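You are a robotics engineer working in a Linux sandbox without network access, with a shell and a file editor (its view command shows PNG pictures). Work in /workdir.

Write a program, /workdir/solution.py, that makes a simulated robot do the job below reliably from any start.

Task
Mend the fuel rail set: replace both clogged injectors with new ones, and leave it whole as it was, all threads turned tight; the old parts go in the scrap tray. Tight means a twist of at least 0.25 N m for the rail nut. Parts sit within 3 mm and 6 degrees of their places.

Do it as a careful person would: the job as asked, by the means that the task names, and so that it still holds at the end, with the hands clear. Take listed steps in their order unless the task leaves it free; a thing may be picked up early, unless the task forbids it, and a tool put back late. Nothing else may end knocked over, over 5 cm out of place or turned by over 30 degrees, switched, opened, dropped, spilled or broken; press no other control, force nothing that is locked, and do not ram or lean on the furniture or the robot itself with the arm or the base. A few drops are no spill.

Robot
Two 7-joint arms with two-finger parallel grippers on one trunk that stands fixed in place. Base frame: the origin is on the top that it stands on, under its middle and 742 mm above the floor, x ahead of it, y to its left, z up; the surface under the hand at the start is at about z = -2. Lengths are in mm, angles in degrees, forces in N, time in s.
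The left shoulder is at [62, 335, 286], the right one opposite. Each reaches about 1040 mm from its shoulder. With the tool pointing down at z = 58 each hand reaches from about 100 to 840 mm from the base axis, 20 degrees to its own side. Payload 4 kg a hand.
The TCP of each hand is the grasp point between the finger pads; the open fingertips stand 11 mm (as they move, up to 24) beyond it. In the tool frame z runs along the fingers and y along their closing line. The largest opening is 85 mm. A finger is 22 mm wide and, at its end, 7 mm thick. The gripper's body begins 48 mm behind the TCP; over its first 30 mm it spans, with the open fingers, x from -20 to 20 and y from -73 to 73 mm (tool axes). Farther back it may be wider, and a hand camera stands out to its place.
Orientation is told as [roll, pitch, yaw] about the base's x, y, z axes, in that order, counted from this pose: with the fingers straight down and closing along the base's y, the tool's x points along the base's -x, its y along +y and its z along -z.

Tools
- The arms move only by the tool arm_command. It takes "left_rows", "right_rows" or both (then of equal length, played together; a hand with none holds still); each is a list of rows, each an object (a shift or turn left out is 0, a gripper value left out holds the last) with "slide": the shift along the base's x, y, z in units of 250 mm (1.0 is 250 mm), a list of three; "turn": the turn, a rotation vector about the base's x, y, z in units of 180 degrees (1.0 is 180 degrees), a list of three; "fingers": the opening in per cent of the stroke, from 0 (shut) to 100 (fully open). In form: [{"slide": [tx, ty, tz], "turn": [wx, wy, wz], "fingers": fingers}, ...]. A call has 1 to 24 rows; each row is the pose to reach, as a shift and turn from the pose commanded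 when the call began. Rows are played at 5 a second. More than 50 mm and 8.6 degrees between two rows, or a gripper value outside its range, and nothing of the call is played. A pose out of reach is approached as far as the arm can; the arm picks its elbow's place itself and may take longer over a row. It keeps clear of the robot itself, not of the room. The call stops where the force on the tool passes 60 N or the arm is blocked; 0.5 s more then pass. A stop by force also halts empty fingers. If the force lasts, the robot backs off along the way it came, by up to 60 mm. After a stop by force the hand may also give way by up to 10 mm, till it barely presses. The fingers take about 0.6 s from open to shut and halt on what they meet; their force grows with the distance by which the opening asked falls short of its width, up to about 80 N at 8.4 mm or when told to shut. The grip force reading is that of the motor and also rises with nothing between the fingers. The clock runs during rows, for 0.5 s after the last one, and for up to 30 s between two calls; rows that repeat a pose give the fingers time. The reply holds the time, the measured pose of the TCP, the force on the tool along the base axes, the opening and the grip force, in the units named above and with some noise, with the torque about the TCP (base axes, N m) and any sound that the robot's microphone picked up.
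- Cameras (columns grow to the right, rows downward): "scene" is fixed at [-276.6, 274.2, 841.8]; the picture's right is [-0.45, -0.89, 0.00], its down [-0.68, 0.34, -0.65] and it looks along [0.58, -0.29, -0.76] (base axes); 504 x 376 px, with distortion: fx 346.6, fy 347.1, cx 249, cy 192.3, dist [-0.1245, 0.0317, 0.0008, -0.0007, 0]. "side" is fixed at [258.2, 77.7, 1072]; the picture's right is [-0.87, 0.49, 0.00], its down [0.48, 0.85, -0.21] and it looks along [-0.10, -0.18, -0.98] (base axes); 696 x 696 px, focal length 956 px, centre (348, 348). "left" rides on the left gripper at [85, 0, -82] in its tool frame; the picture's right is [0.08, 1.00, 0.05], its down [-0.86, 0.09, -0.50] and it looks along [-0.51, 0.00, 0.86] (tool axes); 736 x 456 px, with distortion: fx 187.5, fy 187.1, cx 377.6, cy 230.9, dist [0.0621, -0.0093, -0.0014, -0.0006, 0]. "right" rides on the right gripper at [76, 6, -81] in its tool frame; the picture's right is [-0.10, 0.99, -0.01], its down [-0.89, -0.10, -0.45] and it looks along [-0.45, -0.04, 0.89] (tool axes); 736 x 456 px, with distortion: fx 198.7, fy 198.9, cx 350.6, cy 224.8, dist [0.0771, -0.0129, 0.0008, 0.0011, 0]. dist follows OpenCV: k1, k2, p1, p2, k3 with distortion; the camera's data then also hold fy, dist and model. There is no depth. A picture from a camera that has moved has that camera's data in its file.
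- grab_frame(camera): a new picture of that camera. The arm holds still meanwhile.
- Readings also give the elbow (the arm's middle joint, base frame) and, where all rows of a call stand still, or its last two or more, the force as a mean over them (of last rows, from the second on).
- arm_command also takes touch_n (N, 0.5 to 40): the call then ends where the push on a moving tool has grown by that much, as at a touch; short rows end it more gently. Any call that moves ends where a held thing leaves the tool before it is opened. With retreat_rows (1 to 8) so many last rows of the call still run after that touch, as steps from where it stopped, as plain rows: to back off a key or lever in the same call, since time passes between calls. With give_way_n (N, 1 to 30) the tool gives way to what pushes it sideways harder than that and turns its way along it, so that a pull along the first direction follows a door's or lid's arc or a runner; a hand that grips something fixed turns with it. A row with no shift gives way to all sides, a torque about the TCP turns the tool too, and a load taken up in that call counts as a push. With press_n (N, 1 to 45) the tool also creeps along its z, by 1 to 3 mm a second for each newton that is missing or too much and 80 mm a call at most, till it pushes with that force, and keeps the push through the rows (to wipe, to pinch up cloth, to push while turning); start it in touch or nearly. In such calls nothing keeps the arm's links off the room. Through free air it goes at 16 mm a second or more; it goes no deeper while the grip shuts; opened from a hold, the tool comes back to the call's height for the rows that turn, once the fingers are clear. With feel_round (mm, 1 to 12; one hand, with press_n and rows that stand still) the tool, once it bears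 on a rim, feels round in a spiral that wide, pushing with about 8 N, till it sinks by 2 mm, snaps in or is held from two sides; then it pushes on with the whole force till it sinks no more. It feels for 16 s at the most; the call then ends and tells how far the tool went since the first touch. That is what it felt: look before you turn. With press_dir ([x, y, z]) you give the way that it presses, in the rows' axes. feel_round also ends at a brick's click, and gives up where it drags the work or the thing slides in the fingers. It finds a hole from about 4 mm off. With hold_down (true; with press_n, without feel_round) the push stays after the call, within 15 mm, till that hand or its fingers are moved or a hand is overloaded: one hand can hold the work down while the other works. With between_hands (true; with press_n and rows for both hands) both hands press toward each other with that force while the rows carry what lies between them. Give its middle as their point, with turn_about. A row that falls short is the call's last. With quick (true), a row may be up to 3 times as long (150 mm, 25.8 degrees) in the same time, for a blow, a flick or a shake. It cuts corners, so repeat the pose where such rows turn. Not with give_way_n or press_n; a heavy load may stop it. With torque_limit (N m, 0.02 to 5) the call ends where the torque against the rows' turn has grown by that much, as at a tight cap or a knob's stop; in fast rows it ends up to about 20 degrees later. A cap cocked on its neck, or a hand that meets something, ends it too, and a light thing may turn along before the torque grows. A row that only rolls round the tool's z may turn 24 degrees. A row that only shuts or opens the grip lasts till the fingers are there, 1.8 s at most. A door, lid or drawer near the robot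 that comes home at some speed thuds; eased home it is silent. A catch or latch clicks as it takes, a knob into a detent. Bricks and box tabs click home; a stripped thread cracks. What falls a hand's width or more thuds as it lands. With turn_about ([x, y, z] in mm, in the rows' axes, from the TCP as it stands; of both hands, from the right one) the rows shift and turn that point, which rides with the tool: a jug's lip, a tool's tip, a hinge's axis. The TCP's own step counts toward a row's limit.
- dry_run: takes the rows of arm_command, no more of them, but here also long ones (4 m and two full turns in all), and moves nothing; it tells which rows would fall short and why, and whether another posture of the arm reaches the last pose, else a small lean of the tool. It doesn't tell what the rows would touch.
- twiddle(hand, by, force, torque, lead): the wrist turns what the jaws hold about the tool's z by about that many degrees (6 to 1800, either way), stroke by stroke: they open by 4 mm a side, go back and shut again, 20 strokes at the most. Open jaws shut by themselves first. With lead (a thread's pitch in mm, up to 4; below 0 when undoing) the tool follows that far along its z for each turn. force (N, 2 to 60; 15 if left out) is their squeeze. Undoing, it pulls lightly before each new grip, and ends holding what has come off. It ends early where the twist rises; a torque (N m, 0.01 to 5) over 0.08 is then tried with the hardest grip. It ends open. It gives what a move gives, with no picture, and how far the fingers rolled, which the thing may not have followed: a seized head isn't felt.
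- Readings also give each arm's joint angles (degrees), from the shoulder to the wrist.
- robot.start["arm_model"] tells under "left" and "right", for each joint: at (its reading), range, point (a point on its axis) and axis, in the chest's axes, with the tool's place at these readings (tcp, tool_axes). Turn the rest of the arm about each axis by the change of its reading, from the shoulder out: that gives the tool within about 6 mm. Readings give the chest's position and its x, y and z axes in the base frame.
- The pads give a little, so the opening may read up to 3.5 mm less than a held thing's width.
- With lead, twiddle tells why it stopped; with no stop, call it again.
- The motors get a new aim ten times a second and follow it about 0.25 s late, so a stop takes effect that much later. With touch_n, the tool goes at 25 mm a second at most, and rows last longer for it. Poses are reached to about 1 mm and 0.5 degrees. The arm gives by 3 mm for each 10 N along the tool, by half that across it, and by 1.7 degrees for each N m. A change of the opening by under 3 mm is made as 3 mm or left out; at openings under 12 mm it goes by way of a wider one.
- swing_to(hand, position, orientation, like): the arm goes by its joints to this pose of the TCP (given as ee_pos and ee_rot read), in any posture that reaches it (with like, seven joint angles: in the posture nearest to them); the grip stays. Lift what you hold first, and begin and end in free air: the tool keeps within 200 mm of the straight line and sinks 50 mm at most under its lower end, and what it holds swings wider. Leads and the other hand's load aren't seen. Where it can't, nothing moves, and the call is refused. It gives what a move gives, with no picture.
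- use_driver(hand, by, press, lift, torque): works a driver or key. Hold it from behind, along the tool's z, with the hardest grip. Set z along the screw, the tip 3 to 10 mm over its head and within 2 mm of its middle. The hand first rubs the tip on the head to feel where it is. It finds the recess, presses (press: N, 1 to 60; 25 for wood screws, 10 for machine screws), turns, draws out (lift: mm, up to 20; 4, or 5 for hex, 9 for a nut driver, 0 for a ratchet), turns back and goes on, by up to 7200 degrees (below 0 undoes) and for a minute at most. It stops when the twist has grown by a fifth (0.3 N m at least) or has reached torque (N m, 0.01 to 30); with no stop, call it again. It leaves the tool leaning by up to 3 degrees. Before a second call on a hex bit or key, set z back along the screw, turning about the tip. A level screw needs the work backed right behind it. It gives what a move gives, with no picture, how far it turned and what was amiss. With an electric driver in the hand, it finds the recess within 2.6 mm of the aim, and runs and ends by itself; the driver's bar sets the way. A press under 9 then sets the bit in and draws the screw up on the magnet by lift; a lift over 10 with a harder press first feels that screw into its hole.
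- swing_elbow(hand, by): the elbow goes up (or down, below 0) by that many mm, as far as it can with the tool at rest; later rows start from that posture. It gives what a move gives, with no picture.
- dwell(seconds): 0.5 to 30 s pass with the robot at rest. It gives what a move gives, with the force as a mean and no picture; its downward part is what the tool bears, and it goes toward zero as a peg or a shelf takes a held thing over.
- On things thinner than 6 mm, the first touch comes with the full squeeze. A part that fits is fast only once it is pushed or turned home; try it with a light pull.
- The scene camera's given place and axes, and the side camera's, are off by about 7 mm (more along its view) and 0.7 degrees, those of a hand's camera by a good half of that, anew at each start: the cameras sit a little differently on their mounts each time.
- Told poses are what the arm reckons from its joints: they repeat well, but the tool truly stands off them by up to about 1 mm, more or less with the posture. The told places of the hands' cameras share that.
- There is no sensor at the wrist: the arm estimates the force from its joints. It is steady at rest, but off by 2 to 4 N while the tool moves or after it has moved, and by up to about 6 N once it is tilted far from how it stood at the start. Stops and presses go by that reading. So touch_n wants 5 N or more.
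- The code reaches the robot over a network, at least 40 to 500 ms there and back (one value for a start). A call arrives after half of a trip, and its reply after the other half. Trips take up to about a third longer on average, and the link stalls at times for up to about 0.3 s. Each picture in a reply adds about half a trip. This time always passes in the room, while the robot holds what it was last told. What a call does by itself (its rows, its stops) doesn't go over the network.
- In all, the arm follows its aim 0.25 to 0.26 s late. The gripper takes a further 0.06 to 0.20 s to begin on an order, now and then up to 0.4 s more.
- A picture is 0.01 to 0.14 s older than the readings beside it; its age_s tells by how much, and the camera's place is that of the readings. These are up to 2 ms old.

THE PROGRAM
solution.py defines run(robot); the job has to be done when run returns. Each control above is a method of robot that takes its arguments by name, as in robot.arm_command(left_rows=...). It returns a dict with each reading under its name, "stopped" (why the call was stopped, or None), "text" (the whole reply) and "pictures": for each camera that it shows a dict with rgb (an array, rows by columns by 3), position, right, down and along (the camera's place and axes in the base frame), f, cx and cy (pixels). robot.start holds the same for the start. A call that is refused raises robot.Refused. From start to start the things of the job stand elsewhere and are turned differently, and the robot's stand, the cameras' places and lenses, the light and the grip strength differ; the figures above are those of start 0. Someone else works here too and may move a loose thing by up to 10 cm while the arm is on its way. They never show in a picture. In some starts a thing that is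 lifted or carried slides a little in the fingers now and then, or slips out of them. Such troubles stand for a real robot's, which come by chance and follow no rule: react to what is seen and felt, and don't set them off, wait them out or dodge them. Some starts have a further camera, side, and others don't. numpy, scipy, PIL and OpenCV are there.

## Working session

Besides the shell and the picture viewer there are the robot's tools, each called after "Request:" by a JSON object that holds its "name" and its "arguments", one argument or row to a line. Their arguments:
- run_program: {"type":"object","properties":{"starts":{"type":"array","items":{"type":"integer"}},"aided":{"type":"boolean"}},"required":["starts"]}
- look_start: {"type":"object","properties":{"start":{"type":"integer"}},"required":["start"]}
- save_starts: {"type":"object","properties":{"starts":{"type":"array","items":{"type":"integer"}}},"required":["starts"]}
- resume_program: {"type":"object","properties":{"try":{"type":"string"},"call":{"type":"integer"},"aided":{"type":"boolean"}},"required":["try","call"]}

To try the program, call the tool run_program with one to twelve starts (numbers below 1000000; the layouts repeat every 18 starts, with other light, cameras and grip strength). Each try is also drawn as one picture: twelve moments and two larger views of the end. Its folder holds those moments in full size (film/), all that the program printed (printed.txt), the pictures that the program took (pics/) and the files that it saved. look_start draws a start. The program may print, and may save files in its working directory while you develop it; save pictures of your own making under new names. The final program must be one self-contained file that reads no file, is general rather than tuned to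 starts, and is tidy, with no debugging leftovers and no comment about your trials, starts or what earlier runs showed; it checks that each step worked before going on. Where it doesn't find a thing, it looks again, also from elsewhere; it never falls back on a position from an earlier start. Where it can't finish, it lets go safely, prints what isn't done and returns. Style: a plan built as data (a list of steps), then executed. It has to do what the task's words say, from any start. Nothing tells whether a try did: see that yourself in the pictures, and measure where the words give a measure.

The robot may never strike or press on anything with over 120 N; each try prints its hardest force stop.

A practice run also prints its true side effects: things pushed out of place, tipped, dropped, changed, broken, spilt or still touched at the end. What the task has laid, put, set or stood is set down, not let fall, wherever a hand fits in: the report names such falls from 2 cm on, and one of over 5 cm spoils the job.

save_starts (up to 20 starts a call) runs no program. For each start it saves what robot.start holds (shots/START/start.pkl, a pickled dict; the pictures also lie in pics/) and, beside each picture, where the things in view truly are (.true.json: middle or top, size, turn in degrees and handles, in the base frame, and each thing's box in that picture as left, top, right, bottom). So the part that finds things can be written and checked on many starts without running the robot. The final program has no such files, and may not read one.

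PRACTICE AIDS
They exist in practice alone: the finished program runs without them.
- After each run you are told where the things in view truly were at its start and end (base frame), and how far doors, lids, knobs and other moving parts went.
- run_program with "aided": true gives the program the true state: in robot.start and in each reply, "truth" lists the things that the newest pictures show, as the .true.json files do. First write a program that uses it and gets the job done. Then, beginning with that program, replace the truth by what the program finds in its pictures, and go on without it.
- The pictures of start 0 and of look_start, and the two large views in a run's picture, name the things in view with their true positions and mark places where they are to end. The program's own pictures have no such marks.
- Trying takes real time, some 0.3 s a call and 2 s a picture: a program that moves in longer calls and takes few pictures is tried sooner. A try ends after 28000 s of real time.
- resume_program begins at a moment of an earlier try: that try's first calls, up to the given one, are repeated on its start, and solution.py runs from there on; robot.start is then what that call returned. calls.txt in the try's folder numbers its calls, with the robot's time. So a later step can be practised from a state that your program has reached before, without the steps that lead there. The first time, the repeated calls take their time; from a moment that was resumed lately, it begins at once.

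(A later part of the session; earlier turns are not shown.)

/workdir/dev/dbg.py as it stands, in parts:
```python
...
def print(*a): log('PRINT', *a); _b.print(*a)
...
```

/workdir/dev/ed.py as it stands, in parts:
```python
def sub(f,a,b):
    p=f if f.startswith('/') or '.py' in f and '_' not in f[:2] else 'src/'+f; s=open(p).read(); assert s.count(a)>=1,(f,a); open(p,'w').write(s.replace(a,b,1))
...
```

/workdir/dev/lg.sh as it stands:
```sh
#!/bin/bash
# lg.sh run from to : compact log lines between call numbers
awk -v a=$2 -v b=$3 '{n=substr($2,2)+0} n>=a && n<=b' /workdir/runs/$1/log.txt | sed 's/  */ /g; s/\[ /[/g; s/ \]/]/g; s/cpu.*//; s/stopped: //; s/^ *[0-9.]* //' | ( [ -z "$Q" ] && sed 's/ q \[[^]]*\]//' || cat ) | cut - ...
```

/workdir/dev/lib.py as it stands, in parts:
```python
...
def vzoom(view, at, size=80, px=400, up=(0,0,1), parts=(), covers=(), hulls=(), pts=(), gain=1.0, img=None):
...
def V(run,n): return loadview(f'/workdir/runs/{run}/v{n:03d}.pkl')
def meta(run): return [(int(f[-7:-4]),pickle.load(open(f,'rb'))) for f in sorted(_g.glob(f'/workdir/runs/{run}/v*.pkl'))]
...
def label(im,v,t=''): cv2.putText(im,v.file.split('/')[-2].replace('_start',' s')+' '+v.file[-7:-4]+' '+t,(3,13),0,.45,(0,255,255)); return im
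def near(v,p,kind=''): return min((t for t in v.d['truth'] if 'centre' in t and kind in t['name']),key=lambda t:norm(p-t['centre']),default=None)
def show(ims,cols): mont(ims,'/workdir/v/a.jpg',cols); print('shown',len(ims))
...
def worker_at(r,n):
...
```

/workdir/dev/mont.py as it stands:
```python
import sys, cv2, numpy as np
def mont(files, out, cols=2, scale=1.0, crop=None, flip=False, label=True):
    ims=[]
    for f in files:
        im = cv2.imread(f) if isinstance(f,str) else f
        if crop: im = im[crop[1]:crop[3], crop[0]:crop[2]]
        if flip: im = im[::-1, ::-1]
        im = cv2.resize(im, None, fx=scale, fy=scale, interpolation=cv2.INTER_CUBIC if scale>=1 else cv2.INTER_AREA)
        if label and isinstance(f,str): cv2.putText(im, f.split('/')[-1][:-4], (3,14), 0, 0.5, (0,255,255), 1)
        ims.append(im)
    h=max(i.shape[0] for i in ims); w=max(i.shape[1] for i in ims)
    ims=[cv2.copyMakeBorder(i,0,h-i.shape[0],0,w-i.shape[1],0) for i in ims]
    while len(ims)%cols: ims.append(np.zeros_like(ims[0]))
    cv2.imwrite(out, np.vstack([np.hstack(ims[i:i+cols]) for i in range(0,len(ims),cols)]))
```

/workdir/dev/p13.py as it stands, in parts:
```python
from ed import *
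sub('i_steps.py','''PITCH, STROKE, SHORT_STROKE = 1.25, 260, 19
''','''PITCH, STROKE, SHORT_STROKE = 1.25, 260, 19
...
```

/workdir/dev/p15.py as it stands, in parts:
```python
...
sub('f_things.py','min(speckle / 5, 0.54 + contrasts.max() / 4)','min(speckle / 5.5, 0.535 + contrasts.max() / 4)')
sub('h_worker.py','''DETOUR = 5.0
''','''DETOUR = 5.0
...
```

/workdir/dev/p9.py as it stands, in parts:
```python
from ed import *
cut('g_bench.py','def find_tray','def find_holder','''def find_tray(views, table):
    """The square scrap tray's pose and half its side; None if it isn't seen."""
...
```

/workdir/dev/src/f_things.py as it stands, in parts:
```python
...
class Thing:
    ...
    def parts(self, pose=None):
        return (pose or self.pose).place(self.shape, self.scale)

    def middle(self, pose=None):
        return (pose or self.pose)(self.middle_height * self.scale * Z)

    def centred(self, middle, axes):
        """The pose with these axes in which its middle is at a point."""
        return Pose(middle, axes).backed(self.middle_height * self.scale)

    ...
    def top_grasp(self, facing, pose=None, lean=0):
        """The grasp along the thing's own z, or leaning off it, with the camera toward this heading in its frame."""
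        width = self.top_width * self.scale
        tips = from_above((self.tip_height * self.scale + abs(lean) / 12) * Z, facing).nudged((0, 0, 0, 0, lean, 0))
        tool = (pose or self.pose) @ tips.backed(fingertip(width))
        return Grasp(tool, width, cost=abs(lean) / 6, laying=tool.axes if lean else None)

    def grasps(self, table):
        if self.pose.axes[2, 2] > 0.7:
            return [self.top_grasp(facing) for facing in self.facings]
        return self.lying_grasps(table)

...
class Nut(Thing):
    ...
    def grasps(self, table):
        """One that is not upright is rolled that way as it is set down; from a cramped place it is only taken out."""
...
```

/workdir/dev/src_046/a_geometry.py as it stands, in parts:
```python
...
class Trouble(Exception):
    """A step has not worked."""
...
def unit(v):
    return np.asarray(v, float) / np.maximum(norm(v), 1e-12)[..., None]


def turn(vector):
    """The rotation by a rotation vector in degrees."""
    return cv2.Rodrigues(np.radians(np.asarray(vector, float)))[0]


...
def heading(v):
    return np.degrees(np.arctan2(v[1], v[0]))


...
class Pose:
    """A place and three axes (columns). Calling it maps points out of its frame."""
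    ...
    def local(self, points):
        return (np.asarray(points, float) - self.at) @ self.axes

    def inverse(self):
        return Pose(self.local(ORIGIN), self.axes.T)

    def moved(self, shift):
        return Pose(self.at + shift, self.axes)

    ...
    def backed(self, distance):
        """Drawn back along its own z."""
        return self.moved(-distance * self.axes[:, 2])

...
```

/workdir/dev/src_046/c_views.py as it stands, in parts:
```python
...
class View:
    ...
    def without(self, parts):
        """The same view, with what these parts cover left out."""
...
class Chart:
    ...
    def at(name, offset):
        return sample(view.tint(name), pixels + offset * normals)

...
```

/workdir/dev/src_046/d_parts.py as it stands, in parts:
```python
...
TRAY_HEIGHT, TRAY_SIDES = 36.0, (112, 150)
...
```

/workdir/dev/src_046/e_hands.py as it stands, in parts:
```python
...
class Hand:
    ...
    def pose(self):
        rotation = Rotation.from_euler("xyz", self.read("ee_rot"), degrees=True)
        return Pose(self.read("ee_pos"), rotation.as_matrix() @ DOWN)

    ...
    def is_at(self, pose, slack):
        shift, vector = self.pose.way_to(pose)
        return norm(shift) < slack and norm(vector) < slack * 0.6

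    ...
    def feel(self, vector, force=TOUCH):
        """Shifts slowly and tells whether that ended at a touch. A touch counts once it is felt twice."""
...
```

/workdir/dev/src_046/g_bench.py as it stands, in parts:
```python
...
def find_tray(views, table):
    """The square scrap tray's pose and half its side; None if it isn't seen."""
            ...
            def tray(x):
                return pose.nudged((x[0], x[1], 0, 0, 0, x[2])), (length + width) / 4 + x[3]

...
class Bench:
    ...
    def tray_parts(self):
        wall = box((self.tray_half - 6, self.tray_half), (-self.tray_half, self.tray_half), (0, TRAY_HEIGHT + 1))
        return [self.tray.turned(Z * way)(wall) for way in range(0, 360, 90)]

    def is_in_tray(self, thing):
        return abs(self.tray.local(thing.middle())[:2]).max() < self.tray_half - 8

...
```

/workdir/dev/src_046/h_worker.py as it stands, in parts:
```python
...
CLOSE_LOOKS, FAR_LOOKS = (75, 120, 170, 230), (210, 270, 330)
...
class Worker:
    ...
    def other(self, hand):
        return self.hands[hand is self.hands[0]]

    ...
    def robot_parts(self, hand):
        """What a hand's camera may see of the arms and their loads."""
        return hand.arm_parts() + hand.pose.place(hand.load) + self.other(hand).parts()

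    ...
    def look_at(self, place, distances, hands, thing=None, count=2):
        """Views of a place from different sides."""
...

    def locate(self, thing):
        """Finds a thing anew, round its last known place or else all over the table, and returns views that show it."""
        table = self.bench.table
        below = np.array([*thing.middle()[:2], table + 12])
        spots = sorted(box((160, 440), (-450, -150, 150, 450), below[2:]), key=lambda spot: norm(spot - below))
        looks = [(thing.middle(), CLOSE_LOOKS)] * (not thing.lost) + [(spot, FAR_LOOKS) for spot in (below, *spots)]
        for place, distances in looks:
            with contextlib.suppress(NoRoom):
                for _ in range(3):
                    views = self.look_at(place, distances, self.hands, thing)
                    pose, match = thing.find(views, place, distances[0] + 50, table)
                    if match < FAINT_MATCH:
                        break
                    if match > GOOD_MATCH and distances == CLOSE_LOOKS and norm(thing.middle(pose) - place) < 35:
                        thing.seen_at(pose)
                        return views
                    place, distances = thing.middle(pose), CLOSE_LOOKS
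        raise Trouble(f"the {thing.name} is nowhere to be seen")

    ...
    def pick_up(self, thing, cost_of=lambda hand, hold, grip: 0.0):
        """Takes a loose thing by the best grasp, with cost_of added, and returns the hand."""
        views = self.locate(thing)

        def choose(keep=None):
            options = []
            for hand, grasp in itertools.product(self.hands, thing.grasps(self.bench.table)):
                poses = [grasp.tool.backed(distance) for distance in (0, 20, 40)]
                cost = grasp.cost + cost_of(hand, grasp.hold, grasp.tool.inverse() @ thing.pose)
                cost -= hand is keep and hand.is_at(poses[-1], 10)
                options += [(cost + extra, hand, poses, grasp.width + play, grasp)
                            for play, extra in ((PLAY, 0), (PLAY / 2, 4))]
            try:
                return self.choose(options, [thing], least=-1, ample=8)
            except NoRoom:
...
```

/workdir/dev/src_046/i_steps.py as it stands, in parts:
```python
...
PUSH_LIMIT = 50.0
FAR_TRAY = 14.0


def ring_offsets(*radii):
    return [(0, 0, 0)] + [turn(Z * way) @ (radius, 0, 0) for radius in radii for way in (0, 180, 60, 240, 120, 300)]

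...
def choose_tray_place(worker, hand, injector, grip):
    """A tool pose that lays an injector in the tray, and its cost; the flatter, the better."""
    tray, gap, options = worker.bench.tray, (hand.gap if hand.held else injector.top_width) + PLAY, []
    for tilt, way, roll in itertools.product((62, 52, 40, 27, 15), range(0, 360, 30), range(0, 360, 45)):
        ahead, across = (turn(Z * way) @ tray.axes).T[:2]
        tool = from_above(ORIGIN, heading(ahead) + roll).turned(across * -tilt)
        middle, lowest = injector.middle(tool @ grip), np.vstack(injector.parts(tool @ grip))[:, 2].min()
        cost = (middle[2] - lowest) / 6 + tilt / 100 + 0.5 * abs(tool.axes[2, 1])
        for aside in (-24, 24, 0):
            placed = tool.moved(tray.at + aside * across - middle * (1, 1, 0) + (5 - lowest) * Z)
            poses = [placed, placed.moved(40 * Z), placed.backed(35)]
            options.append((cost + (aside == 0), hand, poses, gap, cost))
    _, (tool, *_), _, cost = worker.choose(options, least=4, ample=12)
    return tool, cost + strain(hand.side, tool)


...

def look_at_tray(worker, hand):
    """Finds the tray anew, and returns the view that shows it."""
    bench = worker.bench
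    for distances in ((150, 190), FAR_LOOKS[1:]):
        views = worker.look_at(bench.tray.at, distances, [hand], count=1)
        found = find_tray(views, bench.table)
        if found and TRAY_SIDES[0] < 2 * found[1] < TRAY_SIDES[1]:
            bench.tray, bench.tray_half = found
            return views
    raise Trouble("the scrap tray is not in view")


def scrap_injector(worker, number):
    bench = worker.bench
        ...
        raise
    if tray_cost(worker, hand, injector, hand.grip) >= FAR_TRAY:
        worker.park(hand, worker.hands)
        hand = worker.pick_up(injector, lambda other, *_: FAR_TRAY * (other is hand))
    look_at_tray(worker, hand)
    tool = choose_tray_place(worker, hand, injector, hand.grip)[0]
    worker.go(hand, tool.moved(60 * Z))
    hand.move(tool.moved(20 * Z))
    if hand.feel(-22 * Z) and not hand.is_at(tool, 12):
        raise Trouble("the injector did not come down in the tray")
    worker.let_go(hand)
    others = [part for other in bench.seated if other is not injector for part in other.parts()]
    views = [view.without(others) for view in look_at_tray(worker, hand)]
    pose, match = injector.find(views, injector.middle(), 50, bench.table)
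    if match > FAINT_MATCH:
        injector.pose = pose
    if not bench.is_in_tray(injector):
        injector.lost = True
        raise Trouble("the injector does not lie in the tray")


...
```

```bash
cd /workdir/dev && W=150 ./lg.sh 046_start62 258 304; echo; W=150 ./lg.sh 046_start59 0 9999 | awk '/STEP scrap the first/{f=1} f' | grep "STEP\|PRINT\|SEE\|DROP\|close_on\|scrap" | head -80
```

```text
#258 R shift<lift<pull_injector [306.4 -196.9 142.9] [0.1 0.1 104.7] g 12.3 F [0 2 -1] T -0.09 heard: pop
#259 R follow<move<travel [306.1 -196.9 157.7] [0.1 0.1 104.7] g 12.3 F [-1 1 -1] T -0.13
#261 R follow<travel<travel [294.8 -373. 143.1] [0.1 -0.2 120.] g 12.3 F [-1 1 0] T 0.04
#262 view 33 right look<look<look_at
#263 DROP injector
#264 R follow<travel<travel [318. -406. 130.] [7.3 -18.9 133.1] g 0.0 F [-2 -1 -1] T -0.01
#264 PRINT Trouble in the step 'scrap the second clogged injector': the injector slipped out of the right hand.
#265 R set_gap<draw_back<carry_out [318. -406. 130.] [7.3 -18.9 133.1] g 6.1 F [-2 -1 -1] T 0.01
#266 R shift<draw_back<carry_out [327.5 -410.1 158.8] [7.3 -18.9 133.1] g 6.1 F [-1 -1 0] T -0.08
#266 STEP scrap the second clogged injector
#267 R set_gap<travel<travel [327.5 -410.1 158.3] [7.3 -18.9 133.1] g 84.7 F [-1 -1 0] T -0.09
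#269 R follow<travel<travel [304.9 -399.3 215.4] [-0.4 -0.3 120.1] g 84.7 F [-1 -1 0] T -0.06
#270 view 34 right look<look<look_at
#272 R follow<travel<travel [305.1 -399.8 215.6] [0. 0.1 -90.2] g 84.7 F [1 -1 0] T 0.05
#273 R follow<travel<travel [305.2 -399.8 215.6] [0. 0.1 -90.2] g 84.7 F [1 -1 0] T 0.04
#274 view 35 right look<look<look_at
#274 SEE injector find match 0.67 [280.2 -418.4 4.] yaw -78.8 tilt 70.8 | err [-0.8 1.6 -5.] yaw -75.0 tilt 72 
#276 R follow<travel<travel [275.6 -421.4 131.1] [0.1 -0.1 -90.1] g 84.7 F [1 0 0] T 0.09
#277 view 36 right look<look<look_at
#279 R follow<travel<travel [276.3 -420.5 130.] [0. 0.1 -179.8] g 84.7 F [0 0 -1] T 0.02
#280 view 37 right look<look<look_at
#280 SEE injector find match 0.71 [279.9 -416.9 8.5] yaw -81.1 tilt 70.6 | err [-1.1 3.1 -0.5] yaw -75.0 tilt 72 
#281 R set_gap<travel<travel [276.3 -420.5 130.] [0. 0.2 -179.8] g 72.0 F [0 0 -1] T 0.02
#283 R follow<travel<travel [291.2 -387.9 64.1] [-21.4 -24.6 -64.6] g 72.0 F [0 0 -1] T 0.05
#284 view 38 right look<look<pick_up
#284 SEE injector fit match 0.67 [280.3 -418.6 9.8] yaw -73.2 tilt 71.3 | err [-0.7 1.4 0.8] yaw -75.0 tilt 72 
#284 SEE injector fit match 0.65 [280.2 -419.9 9.3] yaw -77.7 tilt 69.5 | err [-0.8 0.1 0.3] yaw -75.0 tilt 72 
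#285 R follow<move<settle [288.5 -398.6 47.] [-20.9 -24.4 -64.8] g 72.0 F [1 -1 0] T -0.03
#286 R follow<move<settle [287.3 -398.6 47.] [-20.1 -24.7 -65.1] g 72.0 F [1 0 0] T -0.06
#287 R shift<feel<close_on [284.4 -408.3 29.3] [-20.2 -24.7 -65.1] g 72.0 F [1 1 0] T 0.02
#288 R set_gap<close_on<pick_up [284.6 -408.3 29.7] [-20. -24.7 -65.2] g 59.3 F [0 1 0] T 0.06
#289 R shift<lift<pick_up [284.2 -408.6 60.4] [-20. -24.7 -65.2] g 59.3 F [0 -2 -1] T -0.14
#290 R follow<move<travel [302.8 -347.9 162.6] [-20. -24.7 -65.1] g 59.3 F [-1 0 0] T -0.01
#292 R follow<travel<travel [295.9 -373.3 143.2] [-0.3 -0.1 -89.9] g 59.3 F [-1 1 -1] T 0.14
#293 view 39 right look<look<look_at
#295 R follow<travel<travel [311.8 -371. 94.] [-10.7 -10.5 163.8] g 59.3 F [0 1 0] T 0.15
#296 R follow<move<scrap_injector [311.4 -371. 53.5] [-10.8 -10.5 163.8] g 59.3 F [0 0 -1] T 0.2
#297 R shift<feel<scrap_injector [312.1 -371.1 35.1] [-10.8 -10.5 163.8] g 59.3 F [0 0 2] T 0.18 stopped in row 12 (right hand): the force on the tool
#298 R set_gap<let_go<scrap_injector [312.2 -371. 35.] [-10.8 -10.5 163.8] g 71.2 F [0 0 1] T 0.17
#299 R follow<move<let_go [316.3 -378.4 68.6] [-10.8 -10.4 163.8] g 71.2 F [-1 0 -2] T -0.06
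#300 R follow<move<travel [318.3 -382.1 83.6] [-10.8 -10.5 163.8] g 71.2 F [0 0 0] T 0.01
#301 R set_gap<travel<travel [318.2 -382.1 83.4] [-10.8 -10.5 163.8] g 85.1 F [0 0 0] T 0.01
#303 R follow<travel<travel [290.4 -371.9 143.5] [-0.1 0.2 149.8] g 85.1 F [2 0 0] T 0.21
#304 view 40 right look<look<look_at
#304 SEE injector find match 0.70 [312.5 -366.8 10.1] yaw -22.0 tilt 82.4 | err [-2.5 0.2 1.1] yaw 154.0 tilt 72 
#304 STEP fit the first new injector

#312 STEP scrap the first clogged injector
#317 view 41 left look<pull_injector<scrap_injector
#319 L shift<feel<close_on [284.6 194.3 114.5] [-0.1 0. 90.1] g 23.6 F [0 -1 0] T 0.18
#320 L set_gap<close_on<pull_injector [283.9 194.3 114.5] [0.1 0. 90.1] g 12.5 F [-2 0 1] T 0.1
#321 SEE injector fit_in_hand [279.2 193.8 66.5] yaw -92.0 tilt 0.3 | err [0.2 -0.2 -1.5] yaw -90.0 tilt 0 grip [0.8 -0. 77.8] chg [0.3 -0. 1.] [0. 0.
#327 DROP injector
#328 PRINT Trouble in the step 'scrap the first clogged injector': the injector slipped out of the left hand.
#330 STEP scrap the first clogged injector
#341 SEE injector find match 0.74 [337.9 -182.2 7.1] yaw -168.2 tilt 89.9 | err [-0.1 -0.2 -1.9] yaw -168.0 tilt 90 
#347 SEE injector find match 0.52 [342.3 -182.1 5.3] yaw -167.4 tilt 91.9 | err [4.3 -0.1 -3.7] yaw -168.0 tilt 90 
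#353 SEE injector find match 0.60 [338. -182.6 9.1] yaw -167.0 tilt 89.6 | err [-0. -0.6 0.1] yaw -168.0 tilt 90 
#358 SEE injector fit match 0.64 [337.9 -182.5 9.] yaw -166.9 tilt 89.6 | err [-0.1 -0.5 0.] yaw -168.0 tilt 90 
#358 SEE injector fit match 0.76 [336.6 -182.8 11.] yaw -112.3 tilt 86.9 | err [-1.4 -0.8 2.] yaw -168.0 tilt 90 
#364 R shift<feel<close_on [341.6 -179.8 23.1] [8.7 0. -168.5] g 71.1 F [-1 0 1] T 0.04
#365 R set_gap<close_on<pick_up [342.2 -179.2 24.6] [8.4 0.1 -168.4] g 59.7 F [-1 0 6] T -0.07
#373 R follow<move<scrap_injector [300.2 -183.1 45.4] [0.1 -15. -139.5] g 59.7 F [-1 0 1] T 0.11
#374 R shift<feel<scrap_injector [301.1 -182.3 26.4] [0.4 -15.1 -139.6] g 59.7 F [-1 -1 9] T -0.04
#375 R set_gap<let_go<scrap_injector [301. -182.2 26.3] [0.4 -15.1 -139.6] g 71.8 F [0 -1 1] T 0.05
#381 SEE injector find match 0.82 [292.5 -190.6 8.7] yaw -141.0 tilt 89.9 | err [0.5 -0.6 -0.3] yaw -142.0 tilt 90 
#381 STEP scrap the second clogged injector
#389 view 53 left look<pull_injector<scrap_injector
#391 L shift<feel<close_on [284.7 -7.3 113.9] [0. -0.1 90.1] g 23.9 F [0 0 0] T 0.27
#392 L set_gap<close_on<pull_injector [284.3 -7.1 113.9] [0.1 -0.1 90.] g 12.5 F [-1 0 1] T 0.16
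#393 SEE injector fit_in_hand [279.6 -6.8 66.2] yaw -93.3 tilt 0.3 | err [-0.4 0.2 -1.8] yaw -90.0 tilt 0 grip [-0.1 -0. 77.5] chg [-0.1 -0. 1.3] [-0.
#399 DROP injector
#400 PRINT Trouble in the step 'scrap the second clogged injector': the injector slipped out of the left hand.
#402 STEP scrap the second clogged injector
#412 SEE injector find match 0.78 [267. -136.2 6.8] yaw 82.5 tilt 89.3 | err [0. -0.2 -2.2] yaw 79.0 tilt 90 
#419 SEE injector find match 0.76 [267. -136.4 8.9] yaw 83.1 tilt 89.3 | err [-0. -0.4 -0.1] yaw 79.0 tilt 90 
#427 SEE injector fit match 0.74 [267.1 -136.4 9.1] yaw 80.0 tilt 89.8 | err [0.1 -0.4 0.1] yaw 79.0 tilt 90 
#427 SEE injector fit match 0.71 [266.5 -136.2 10.8] yaw 67.2 tilt 91.0 | err [-0.5 -0.2 1.8] yaw 79.0 tilt 90 
#429 L shift<feel<close_on [291.1 -146.4 29.7] [-0.4 -13.2 -11.4] g 17.9 F [-2 2 7] T 0.13
#430 L set_gap<close_on<pick_up [292.5 -146.6 29.7] [-0.1 -13.1 -11.5] g 12.2 F [-1 0 6] T 0.24
#435 PRINT Trouble in the step 'scrap the second clogged injector': there is no pose with room enough.
#436 STEP scrap the second clogged injector
#456 SEE injector find match 0.87 [137.5 -86.2 4.2] yaw 176.0 tilt 90.2 | err [0.5 -0.2 -0.8] yaw 177.0 tilt 90 
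#460 SEE injector fit match 0.84 [137.4 -86.3 4.7] yaw 176.2 tilt 90.1 | err [0.4 -0.3 -0.3] yaw 177.0 tilt 90 
#460 SEE injector fit match 0.80 [137.3 -85.4 5.9] yaw -179.5 tilt 89.3 | err [0.3 0.6 0.9] yaw 177.0 tilt 90 
#462 R shift<feel<close_on [141.4 -102.5 22.9] [-0.3 -13.2 -93.2] g 28.5 F [0 0 1] T -0.09
#463 R set_gap<close_on<pick_up [141.5 -102.1 22.9] [0.3 -13.2 -93.] g 17.1 F [0 0 2] T -0.02
#466 PRINT Trouble in the step 'scrap the second clogged injector': the injector slipped out of the right hand.
#468 STEP scrap the second clogged injector
#476 SEE injector find match 0.55 [291.6 -211.8 -1.] yaw -172.7 tilt 12.2 | err [4.6 -15.8 -10.] yaw 180.0 tilt 90 
#482 SEE injector find match 0.49 [288.2 -206.2 -1.7] yaw -166.9 tilt 11.3 | err [1.2 -10.2 -10.7] yaw 180.0 tilt 90 
#489 SEE injector find match 0.57 [289.7 -200.2 -2.4] yaw -166.5 tilt 20.0 | err [2.7 -4.2 -11.4] yaw 180.0 tilt 90 
#497 SEE injector fit match 0.50 [291.2 -198. -0.7] yaw -161.3 tilt 23.6 | err [4.2 -2. -9.7] yaw 180.0 tilt 90 
#497 SEE injector fit match 0.43 [291. -197.7 -0.5] yaw -159.3 tilt 22.0 | err [4. -1.7 -9.5] yaw 180.0 tilt 90 
#502 L shift<feel<close_on [290. -221. 40.5] [7.1 -22.9 64.3] g 24.7 F [-1 -1 0] T 0.26
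#503 L set_gap<close_on<pick_up [289.9 -221. 40.3] [7.2 -22.9 64.3] g 0.0 F [-1 -1 0] T 0.25
#503 PRINT Trouble in the step 'scrap the second clogged injector': the fingers did not shut on the injector.
#505 STEP scrap the second clogged injector
#515 SEE injector find match 0.50 [282. -202.1 0.5] yaw -172.4 tilt 18.7 | err [-1. -13.1 -8.5] yaw 172.0 tilt 90 
#521 SEE injector find match 0.44 [284.4 -204. -0.8] yaw 149.1 tilt 12.6 | err [1.4 -15. -9.8] yaw 172.0 tilt 90 
#529 SEE injector find match 0.42 [288. -203.5 14.4] yaw -31.1 tilt 174.5 | err [5. -14.5 5.4] yaw 172.0 tilt 90 
#536 SEE injector find match 0.52 [286.2 -197.8 4.2] yaw -13.2 tilt 94.5 | err [3.2 -8.8 -4.8] yaw 172.0 tilt 90 
#542 SEE injector find match 0.47 [288.1 -206.6 17.4] yaw -39.6 tilt 160.2 | err [5.1 -17.6 8.4] yaw 172.0 tilt 90 
#548 SEE injector find match 0.51 [284.1 -205.4 2.2] yaw -8.5 tilt 12.3 | err [1.1 -16.4 -6.8] yaw 172.0 tilt 90 
#555 SEE injector find match 0.86 [181.2 -212.5 2.5] yaw -140.1 tilt 89.5 | err [1.2 -1.5 -2.5] yaw -137.0 tilt 90 
#567 SEE injector find match 0.89 [180.9 -211.5 4.] yaw -137.3 tilt 90.1 | err [0.9 -0.5 -1.] yaw -137.0 tilt 90 
#571 SEE injector fit match 0.89 [181. -211.5 4.] yaw -137.2 tilt 90.2 | err [1. -0.5 -1.] yaw -137.0 tilt 90 
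#571 SEE injector fit match 0.86 [181.7 -212.2 5.4] yaw -132.9 tilt 91.2 | err [1.7 -1.2 0.4] yaw -137.0 tilt 90 
#573 L shift<feel<close_on [190.2 -228.4 21.5] [0.1 0.4 132.3] g 28.9 F [2 0 0] T 0.27
#574 L set_gap<close_on<pick_up [190. -228.7 22.5] [0.1 0.4 132.3] g 17.9 F [2 0 0] T 0.14
#595 SEE injector find match 0.87 [124.6 -83.4 4.2] yaw 178.4 tilt 90.2 | err [0.6 -0.4 -0.8] yaw 177.0 tilt 90 
#599 SEE injector fit match 0.84 [124.4 -83.4 4.5] yaw 177.3 tilt 90.0 | err [0.4 -0.4 -0.5] yaw 177.0 tilt 90 
#599 SEE injector fit match 0.83 [124.3 -82.2 6.] yaw 172.5 tilt 89.1 | err [0.3 0.8 1.] yaw 177.0 tilt 90 
#601 R shift<feel<close_on [119.5 -98.5 24.1] [-0.3 -12.8 -92.5] g 28.9 F [0 0 0] T -0.14
#602 R set_gap<close_on<pick_up [119.4 -98.6 24.2] [-0.3 -12.8 -92.5] g 17.1 F [0 0 0] T -0.15
#606 PRINT Trouble in the step 'scrap the second clogged injector': there is no pose with room enough.
#607 STEP scrap the second clogged injector
#622 SEE injector find match 0.88 [451. -203.3 4.6] yaw -162.5 tilt 89.9 | err [-0. -0.3 -0.4] yaw -162.0 tilt 90 
#628 SEE injector fit match 0.86 [451.1 -203.3 4.6] yaw -161.7 tilt 90.1 | err [0.1 -0.3 -0.4] yaw -162.0 tilt 90 
#628 SEE injector fit match 0.86 [452. -203.7 5.4] yaw -158.0 tilt 91.1 | err [1. -0.7 0.4] yaw -162.0 tilt 90 
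#631 L shift<feel<close_on [452.1 -222.3 22.2] [0.3 0.3 107.6] g 29.6 F [1 -2 0] T 0.29
#632 L set_gap<close_on<pick_up [452. -222.5 22.6] [0.3 0.4 107.6] g 17.1 F [1 -2 1] T 0.27
#636 PRINT Trouble in the step 'scrap the second clogged injector': there is no pose with room enough.
#637 STEP scrap the second clogged injector
#654 SEE injector find match 0.88 [452.2 -178.2 4.4] yaw -150.9 tilt 89.9 | err [0.2 -0.2 -0.6] yaw -151.0 tilt 90 
#659 SEE injector fit match 0.88 [452.1 -178.2 4.3] yaw -150.8 tilt 89.9 | err [0.1 -0.2 -0.7] yaw -151.0 tilt 90 
#659 SEE injector fit match 0.87 [452.7 -179.6 6.1] yaw -145.3 tilt 91.3 | err [0.7 -1.6 1.1] yaw -151.0 tilt 90 
```

```bash
cd /workdir/dev && W=170 ./lg.sh 046_start59 600 607;  W=170 ./lg.sh 046_start57 0 9999 | grep -B7 "no pose with" | head -20; cat > t76.py <<'E'
from lib import *
ims=[]
for r,call in (('046_start59',606),('046_start59',435),('046_start57',None)):
    if call is None: call=int([l for l in open(f'/workdir/runs/{r}/log.txt') if 'no pose with' in l][0].split('#')[1].split()[0])
    n=[n for n,d in meta(r) if d['call']<=call][-1]; w=worker_at(r,n); v=V(r,n); b=w.bench
    h=[h for h in w.hands if h.name==v.hand][0]; inj=b.seated[b.clogged_seats[1]]; h.held=inj; h.grip=Pose(*v.d['held'][h.name][1])
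    f=find_tray([v.without(w.robot_parts(h))],b.table); print(r,n,b.tray.at,heading(b.tray.axes[:,0]),b.tray_half,f[0].at,heading(f[0].axes[:,0]),f[1],near(v,b.tray.at,'tray'))
    b.tray,b.tray_half=f; first=b.seated[b.clogged_seats[0]]; print(b.tray.local(first.middle()))
    ims.append(label(vzoom(v,b.tray.at,260,500,up=(1,0,.01),hulls=b.tray_parts()+first.parts()),v))
show(ims,3)
E
python3 t76.py
```

```text
#600 R follow<move<settle [119.2 -94.5 43.6] [-0.3 -12.8 -92.5] g 28.9 F [0 0 1] T -0.07
#601 R shift<feel<close_on [119.5 -98.5 24.1] [-0.3 -12.8 -92.5] g 28.9 F [0 0 0] T -0.14
#602 R set_gap<close_on<pick_up [119.4 -98.6 24.2] [-0.3 -12.8 -92.5] g 17.1 F [0 0 0] T -0.15
#603 R shift<lift<pick_up [119.7 -98.6 54.5] [-0.3 -12.8 -92.6] g 17.1 F [0 0 -2] T -0.07
#605 R follow<travel<travel [292.6 -182. 145.7] [0.3 0. -120.1] g 17.1 F [-2 -1 -1] T -0.03
#606 view 92 right look<look<look_at
#606 PRINT Trouble in the step 'scrap the second clogged injector': there is no pose with room enough.
#607 R shift<draw_back<carry_out [292. -182.2 174.9] [0.3 0. -120.2] g 17.1 F [0 -1 -4] T -0.06
#607 STEP scrap the second clogged injector
#306 L follow<move<settle [579.3 -77.9 34.4] [0.1 -13. 99.5] g 80.4 F [0 0 -1] T -0.02 head pan, tilt: [8.1, 65.1]
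#307 L shift<feel<close_on [578.7 -73.5 14.2] [0.1 -13. 99.5] g 80.4 F [-2 -1 0] T 0.09 head pan, tilt: [8.1, 65.1]
#308 L set_gap<close_on<pick_up [578.7 -73.5 14.4] [0.1 -13. 99.5] g 67.6 F [-2 0 0] T 0.09 head pan, tilt: [8.1, 65.1]
#309 L shift<lift<pick_up [578.6 -72.9 44.8] [0.1 -13. 99.5] g 67.6 F [0 0 -1] T -0.03 head pan, tilt: [8.1, 65.1]
#310 L follow<move<travel [580.2 -79.6 73.9] [0.1 -13. 99.5] g 67.6 F [-2 -1 -1] T -0.11 head pan, tilt: [8.1, 65.1]
#312 L follow<travel<travel [325.2 -182.7 144.1] [-0.1 0.1 90.3] g 67.6 F [-1 0 -1] T -0.02 head pan, tilt: [8.1, 65.1]
#313 view 41 left look<look<look_at
#313 PRINT Trouble in the step 'scrap the second clogged injector': there is no pose with room enough.
--
#336 R follow<move<settle [575.8 -103.4 41.8] [-0.2 0.2 179.7] g 30.8 F [-2 0 -1] T 0.04 head pan, tilt: [8.1, 65.1]
#337 R shift<feel<close_on [575.4 -103.4 21.9] [-0.1 0.1 179.7] g 30.8 F [-1 -1 0] T -0.04 head pan, tilt: [8.1, 65.1]
#338 R set_gap<close_on<pick_up [576.6 -103.3 22.2] [0.3 0.2 179.7] g 20.0 F [0 0 2] T -0.03 head pan, tilt: [8.1, 65.1]
#339 R shift<lift<pick_up [575.5 -103.5 51.9] [0.3 0.2 179.7] g 20.0 F [0 0 -1] T -0.1 head pan, tilt: [8.1, 65.1]
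#340 R follow<move<travel [575.9 -103.3 202.7] [0.4 0.2 179.7] g 20.0 F [0 -1 -1] T 0.09 head pan, tilt: [8.1, 65.1]
#342 R follow<travel<travel [325.9 -184.6 143.6] [-0.3 -0.2 179.8] g 20.0 F [0 0 -1] T -0.02 head pan, tilt: [8.1, 65.1]
#343 view 45 right look<look<look_at
#343 PRINT Trouble in the step 'scrap the second clogged injector': there is no pose with room enough.
046_start59 92 [ 293.28 -178.44   -5.77] 10.289993410828682 67.8394149070544 [ 291.45 -182.49   -4.51] 10.632273900803149 67.91663948676397 {'name': 'scrap tray', 'centre': [292.0, -182.0, 15.0], 'size': [135.0, 135.0, 38.0], 'yaw': -80.0, 'tilt': 0, 'foot_top_z': [-4.0, 34.0]}
[ 0.51 -0.3  14.13]
046_start59 61 [ 293.28 -178.44   -5.77] 10.289993410828682 67.8394149070544 [ 292.6  -182.26   -4.51] 100.61258915096184 67.81816724005694 {'name': 'scrap tray', 'centre': [292.0, -182.0, 15.0], 'size': [135.0, 135.0, 38.0], 'yaw': -80.0, 'tilt': 0, 'foot_top_z': [-4.0, 34.0]}
[-0.31  0.66 14.13]
046_start57 41 [ 325.67 -190.27   -5.64] 98.51445082850037 59.953540244153615 [ 326.15 -183.6    -5.53] 99.9400698330915 60.62583031267347 {'name': 'scrap tray', 'centre': [325.0, -183.0, 14.0], 'size': [121.0, 121.0, 38.0], 'yaw': -80.0, 'tilt': 0, 'foot_top_z': [-5.0, 32.0]}
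[15.   20.29 23.46]
shown 3
```

View /workdir/v/a.jpg

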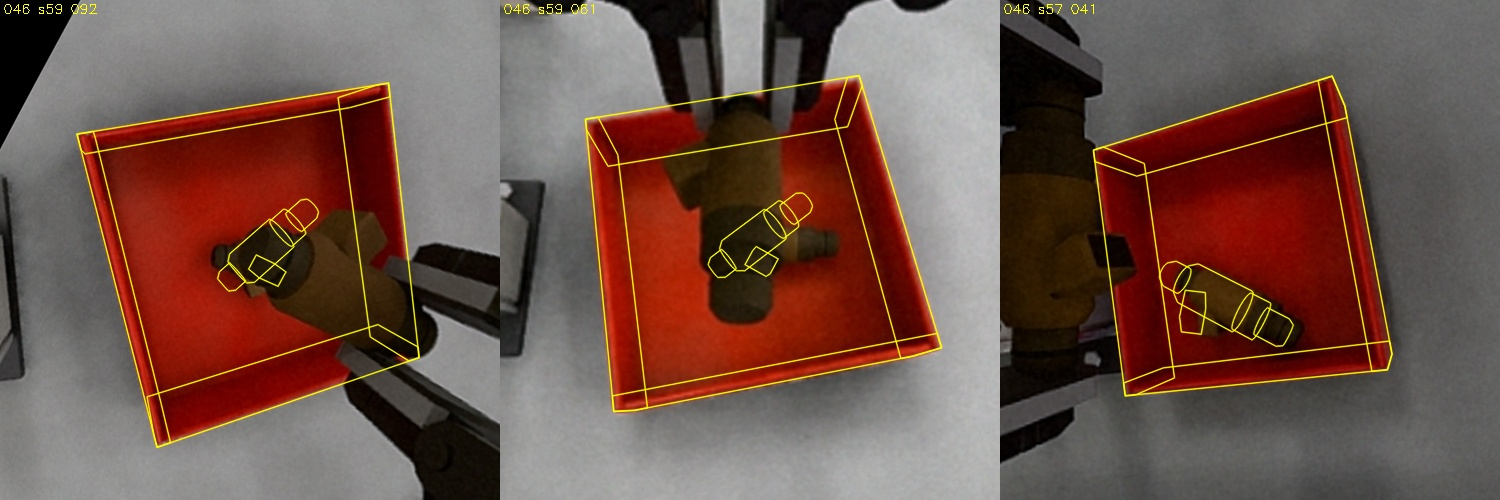

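```bash
cd /workdir/dev && cat > t77.py <<'E'
from lib import *
import sys,time,collections
rng=np.random.default_rng(1); C=collections.Counter()
for r,n in ((('046_start59',92),('046_start57',41))[int(sys.argv[1])],):
    w=worker_at(r,n); v=V(r,n); b=w.bench; h=w.hands[1]; h.mount=V(r,5).mount
    first,inj=[b.seated[k] for k in b.clogged_seats]; h.held=inj
    for i in range(30):
        while True:
            first.pose=first.centred(b.tray((*rng.uniform(-35,35,2)*(i%3>0),14)),turn(Z*rng.uniform(0,360))@turn(Y*90)@turn(Z*rng.choice((10,170))))
            if abs(b.tray.local(np.vstack(first.parts()))[:,:2]).max()<b.tray_half-5: break
        inj.pose=inj.centred(np.array([400,-400,b.table+10]),turn(Y*90)@turn(Z*rng.choice((10,170))))
        G=[g for g in inj.grasps(b.table) if g.cost<1]; g=G[rng.integers(len(G))] if i%5 else inj.top_grasp(rng.uniform(0,360))
        h.grip=g.tool.inverse()@inj.pose; h.readings['right_finger_gap']=g.width; w.tried.clear(); t=time.time()
        try: tool,c=choose_tray_place(w,h,inj,h.grip); ok='ok'
        except NoRoom: ok='NO'
        C[round(g.width),'mid' if i%3==0 else 'any',ok]+=1
    print(r,sorted(C.items()),'%.1f s'%(time.time()-t))
E
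./par.sh t77.py 0 1
cat > p17.py <<'E'
from ed import sub
sub('i_steps.py','''        for aside in (-24, 24, 0):
            placed = tool.moved(tray.at + aside * across - middle * (1, 1, 0) + (5 - lowest) * Z)
            poses = [placed, placed.moved(40 * Z), placed.backed(35)]
            options.append((cost + (aside == 0), hand, poses, gap, cost))
''','''        beside = unit(np.cross(Z, (tool @ grip).axes[:, 2]))
        for aside in (-36, -24, 0, 24, 36):
            placed = tool.moved(tray.at + aside * beside - middle * (1, 1, 0) + (5 - lowest) * Z)
            poses = [placed, placed.moved(40 * Z), placed.backed(35)]
            options.append((cost + (abs(aside) != 24), hand, poses, gap, cost))
''')
E
python3 p17.py; ./par.sh t77.py 0 1
```

```text
046_start59 [((12, 'any', 'NO'), 1), ((12, 'any', 'ok'), 5), ((12, 'mid', 'NO'), 1), ((12, 'mid', 'ok'), 3), ((17, 'any', 'NO'), 1), ((17, 'any', 'ok'), 4), ((17, 'mid', 'NO'), 1), ((18, 'any', 'ok'), 5), ((18, 'mid', 'ok'), 1), ((59, 'any', 'NO'), 2), ((59, 'any', 'ok'), 2), ((59, 'mid', 'NO'), 4)] 0.8 s
046_start57 [((14, 'any', 'NO'), 4), ((14, 'any', 'ok'), 4), ((14, 'mid', 'NO'), 3), ((14, 'mid', 'ok'), 3), ((19, 'any', 'NO'), 3), ((19, 'any', 'ok'), 1), ((19, 'mid', 'NO'), 1), ((19, 'mid', 'ok'), 1), ((21, 'any', 'NO'), 2), ((21, 'any', 'ok'), 2), ((21, 'mid', 'NO'), 1), ((68, 'any', 'NO'), 3), ((68, 'any', 'ok'), 1), ((68, 'mid', 'NO'), 1)] 0.6 s
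046_start59 [((12, 'any', 'ok'), 6), ((12, 'mid', 'ok'), 4), ((17, 'any', 'ok'), 5), ((17, 'mid', 'NO'), 1), ((18, 'any', 'ok'), 5), ((18, 'mid', 'ok'), 1), ((59, 'any', 'ok'), 4), ((59, 'mid', 'NO'), 1), ((59, 'mid', 'ok'), 3)] 0.6 s
046_start57 [((14, 'any', 'NO'), 1), ((14, 'any', 'ok'), 7), ((14, 'mid', 'NO'), 1), ((14, 'mid', 'ok'), 5), ((19, 'any', 'NO'), 3), ((19, 'any', 'ok'), 1), ((19, 'mid', 'NO'), 1), ((19, 'mid', 'ok'), 1), ((21, 'any', 'ok'), 4), ((21, 'mid', 'ok'), 1), ((68, 'any', 'NO'), 3), ((68, 'any', 'ok'), 1), ((68, 'mid', 'NO'), 1)] 1.2 s
```

```bash
cd /workdir/dev && cat > p18.py <<'E'
from ed import sub
sub('i_steps.py','''        for aside in (-36, -24, 0, 24, 36):
            placed = tool.moved(tray.at + aside * beside - middle * (1, 1, 0) + (5 - lowest) * Z)
            poses = [placed, placed.moved(40 * Z), placed.backed(35)]
            options.append((cost + (abs(aside) != 24), hand, poses, gap, cost))
''','''        for aside, height, extra in TRAY_SPOTS:
            placed = tool.moved(tray.at + aside * beside - middle * (1, 1, 0) + (height - lowest) * Z)
            poses = [placed, placed.moved(40 * Z), placed.backed(35)]
            options.append((cost + extra, hand, poses, gap, cost))
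''')
sub('i_steps.py','''FAR_TRAY = 14.0
''','''FAR_TRAY = 14.0

# Where an injector may go in the tray: how far off its middle, how high, and at what cost. The last is on the other.
TRAY_SPOTS = (-24, 5, 0), (24, 5, 0), (-36, 5, 1), (36, 5, 1), (0, 5, 1.5), (0, 38, 9)
''')
sub('i_steps.py','''    if hand.feel(-22 * Z) and not hand.is_at(tool, 12):
''','''    hand.feel((bench.table + 3 - hand.aim(np.vstack(hand.load))[:, 2].min()) * Z)
    if hand.pose.at[2] > tool.at[2] + 12:
''')
sub('i_steps.py','''def look_at_tray(worker, hand):
    """Finds the tray anew, and returns the view that shows it."""
    bench = worker.bench
    for distances in ((150, 190), FAR_LOOKS[1:]):
        views = worker.look_at(bench.tray.at, distances, [hand], count=1)
        found = find_tray(views, bench.table)
        if found and TRAY_SIDES[0] < 2 * found[1] < TRAY_SIDES[1]:
            bench.tray, bench.tray_half = found
            return views
    raise Trouble("the scrap tray is not in view")


''','')
sub('i_steps.py','''    look_at_tray(worker, hand)
    tool =''','''    worker.look_at_tray([hand])
    tool =''')
sub('i_steps.py','''for view in look_at_tray(worker, hand)]''','''for view in worker.look_at_tray([hand])]''')
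sub('h_worker.py','''    def locate(self, thing):''','''    def look_at_tray(self, hands):
        """Finds the tray anew, and returns the view that shows it."""
        for distances in ((150, 190), FAR_LOOKS[1:]):
            views = self.look_at(self.bench.tray.at, distances, hands, count=1)
            found = find_tray(views, self.bench.table)
            if found and TRAY_SIDES[0] < 2 * found[1] < TRAY_SIDES[1]:
                self.bench.tray, self.bench.tray_half = found
                return views
        raise Trouble("the scrap tray is not in view")

    def locate(self, thing):''')
sub('h_worker.py','''        views = self.locate(thing)

        def choose''','''        views = self.locate(thing)
        if self.bench.is_in_tray(thing, slack=25):
            self.look_at_tray(self.hands)

        def choose''')
sub('g_bench.py','''    def is_in_tray(self, thing):
        return abs(self.tray.local(thing.middle())[:2]).max() < self.tray_half - 8''','''    def is_in_tray(self, thing, slack=-8):
        return abs(self.tray.local(thing.middle())[:2]).max() < self.tray_half + slack''')
E
python3 p18.py; ./par.sh t77.py 0 1; W=200 ./lg.sh 046_start64 0 9999 | grep -B6 -A3 "stopped on its way"; echo; W=200 ./lg.sh 046_start61 0 9999 | grep -B5 -A2 "did not get to"; echo;  W=200 ./lg.sh 046_start65 0 9999 | grep -B12 -m2 "too cramped"
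```

```text
046_start59 [((12, 'any', 'ok'), 6), ((12, 'mid', 'ok'), 4), ((17, 'any', 'ok'), 5), ((17, 'mid', 'ok'), 1), ((18, 'any', 'ok'), 5), ((18, 'mid', 'ok'), 1), ((59, 'any', 'ok'), 4), ((59, 'mid', 'ok'), 4)] 0.7 s
046_start57 [((14, 'any', 'ok'), 8), ((14, 'mid', 'ok'), 6), ((19, 'any', 'ok'), 4), ((19, 'mid', 'ok'), 2), ((21, 'any', 'ok'), 4), ((21, 'mid', 'ok'), 1), ((68, 'any', 'ok'), 4), ((68, 'mid', 'ok'), 1)] 1.3 s
#271 R set_gap<close_on<pick_up [483.5 -368. 28.6] [0.3 -32.1 40.1] g 23.0 F [0 2 1] T 0.05
#272 R shift<lift<pick_up [483.2 -367.8 58.3] [0.3 -32.1 40.1] g 23.0 F [0 2 -1] T 0.02
#273 R ease_posture<travel<travel [483.4 -367.8 58.6] [0.2 -32.1 40.1] g 23.0 F [-2 2 -2] T -0.07 right hand out of reach, approached as far as the arm can: row 1
#274 R ease_posture<travel<travel [483.3 -367.8 58.6] [0.2 -32.1 40.1] g 23.0 F [0 1 -1] T 0.15 right hand out of reach, approached as far as the arm can: row 1
#275 R ease_posture<travel<travel [483.3 -367.8 58.5] [0.3 -32.1 40.1] g 23.0 F [0 1 0] T 0.15 right hand out of reach, approached as far as the arm can: row 1
#277 R follow<travel<travel [391.6 -479.8 79.1] [-33.1 30.1 -164.7] g 23.0 F [1 3 -1] T 0.05 the right upper arm leant on something, up to 27 N stops so far: 1 stopped in row 24 (right hand): the arm 
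#277 PRINT Trouble in the step 'take off the second rail nut': the right arm was stopped on its way.
#278 R shift<draw_back<carry_out [391.5 -479.9 109.6] [-33.1 30. -164.7] g 23.0 F [-1 2 -2] T -0.04 stops so far: 1
#278 STEP take off the second rail nut
#279 R ease_posture<travel<travel [391.7 -479.8 109.5] [-33.1 30.1 -164.7] g 23.0 F [-1 2 -2] T -0.04 right hand out of reach, approached as far as the arm can: row 1 stops so far: 1

#426 R set_gap<draw_back<carry_out [179.9 175.1 42.5] [12.5 -26.7 22.7] g 24.0 F [0 1 0] T -0.03
#427 R shift<draw_back<carry_out [170.1 160.9 60.9] [11.4 -26.2 23.2] g 24.0 F [-1 2 1] T -0.05
#427 STEP fit the second new injector
#428 R follow<move<travel [141.1 126.8 139.5] [11.4 -26.2 23.2] g 24.0 F [1 1 0] T 0.06
#429 R follow<move<travel [141.1 126.9 139.2] [11.4 -26.2 23.2] g 24.0 F [1 1 0] T 0.09
#429 PRINT Trouble in the step 'fit the second new injector': the right arm did not get to its place.
#430 R set_gap<draw_back<carry_out [141.1 126.9 139.2] [11.4 -26.2 23.2] g 30.0 F [2 1 0] T 0.09
#430 STEP fit the second new injector

#561 R follow<travel<travel [293.6 -417. 131.4] [0.2 0.2 150.] g 85.3 F [1 1 -1] T -0.15
#562 R ease_posture<travel<travel [293.8 -417.1 131.5] [0.2 0.2 150.] g 85.3 F [2 2 2] T -0.2 right hand out of reach, approached as far as the arm can: row 1
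#563 view 82 right look<look<look_at
#563 SEE rail find match 0.84 [292.5 -417.1 14.2] yaw -145.5 tilt 0.0 | err [0.5 -0.1 -1.8] yaw -145.0 tilt 0 
#564 R set_gap<travel<travel [293.7 -417.1 131.3] [0.2 0.2 150.] g 0.0 F [2 2 2] T -0.21
#566 R follow<travel<travel [292.2 -416.9 84.9] [-3.7 -19.6 -179.3] g 0.0 F [2 3 0] T -0.09
#567 R ease_posture<travel<travel [292.2 -417.3 84.7] [-3.6 -19.6 -179.3] g 0.0 F [2 3 0] T -0.11 right hand out of reach, approached as far as the arm can: row 1
#568 R shift<feel<drag_out [292.4 -416.8 66.2] [-3.6 -19.5 -179.3] g 0.0 F [1 1 0] T 0.02 stopped in row 13 (right hand): the force on the tool changed by as much as was asked; the commanded pose now 
#569 R shift<feel<drag_out [292.6 -416.8 66.2] [-3.6 -19.5 -179.3] g 0.0 F [2 2 3] T 0.03 stopped in row 4 (right hand): the force on the tool changed by as much as was asked; the commanded pose now l
#570 R shift<drag_out<choose [292.5 -416.8 65.9] [-3.6 -19.5 -179.3] g 0.0 F [1 3 13] T 0.0
#571 R shift<drag_out<choose [271.8 -379.7 65.7] [-3.3 -19.3 -179.6] g 0.0 F [4 -2 12] T -0.37
#572 R follow<move<drag_out [270.1 -377.7 86.9] [-3.6 -19.5 -179.3] g 0.0 F [0 3 0] T -0.05
#572 PRINT Trouble in the step 'put the rail back': the rail lay too cramped to be gripped.
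--
#577 R follow<travel<travel [281.1 -397.3 133.5] [0. -0.2 -179.7] g 85.3 F [2 3 0] T -0.35
#578 view 83 right look<look<look_at
#580 R follow<travel<travel [281.2 -397.2 132.9] [0. 0.1 -90.5] g 85.3 F [3 2 0] T -0.12
#581 view 84 right look<look<look_at
#581 SEE rail find match 0.79 [273.2 -379.8 15.1] yaw -152.9 tilt 0.0 | err [1.2 0.2 -0.9] yaw -153.0 tilt 0 
#582 R set_gap<travel<travel [281.2 -397.2 132.9] [0. 0.1 -90.5] g 0.0 F [3 2 0] T -0.13
#584 R follow<travel<travel [272.6 -380.4 84.8] [-3.8 -20. -179.2] g 0.0 F [2 2 0] T -0.15
#585 R shift<feel<drag_out [273.6 -380.6 65.9] [-3.8 -19.9 -179.1] g 0.0 F [1 0 3] T -0.26 stopped in row 13 (right hand): the force on the tool changed by as much as was asked; the commanded pose now
#586 R shift<feel<drag_out [273.8 -380.7 65.9] [-3.8 -19.9 -179.1] g 0.0 F [0 2 1] T -0.21 stopped in row 4 (right hand): the force on the tool changed by as much as was asked; the commanded pose now 
#587 R shift<drag_out<choose [273.7 -380.5 65.8] [-3.6 -19.8 -179.2] g 0.0 F [0 0 11] T -0.21
#588 R shift<drag_out<choose [240. -408. 66.] [-3.9 -19.7 -179.] g 0.0 F [3 7 12] T -0.08
#589 R follow<move<drag_out [238.8 -409. 86.5] [-3.8 -19.9 -179.1] g 0.0 F [1 3 -2] T -0.11
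#589 PRINT Trouble in the step 'put the rail back': the rail lay too cramped to be gripped.
```

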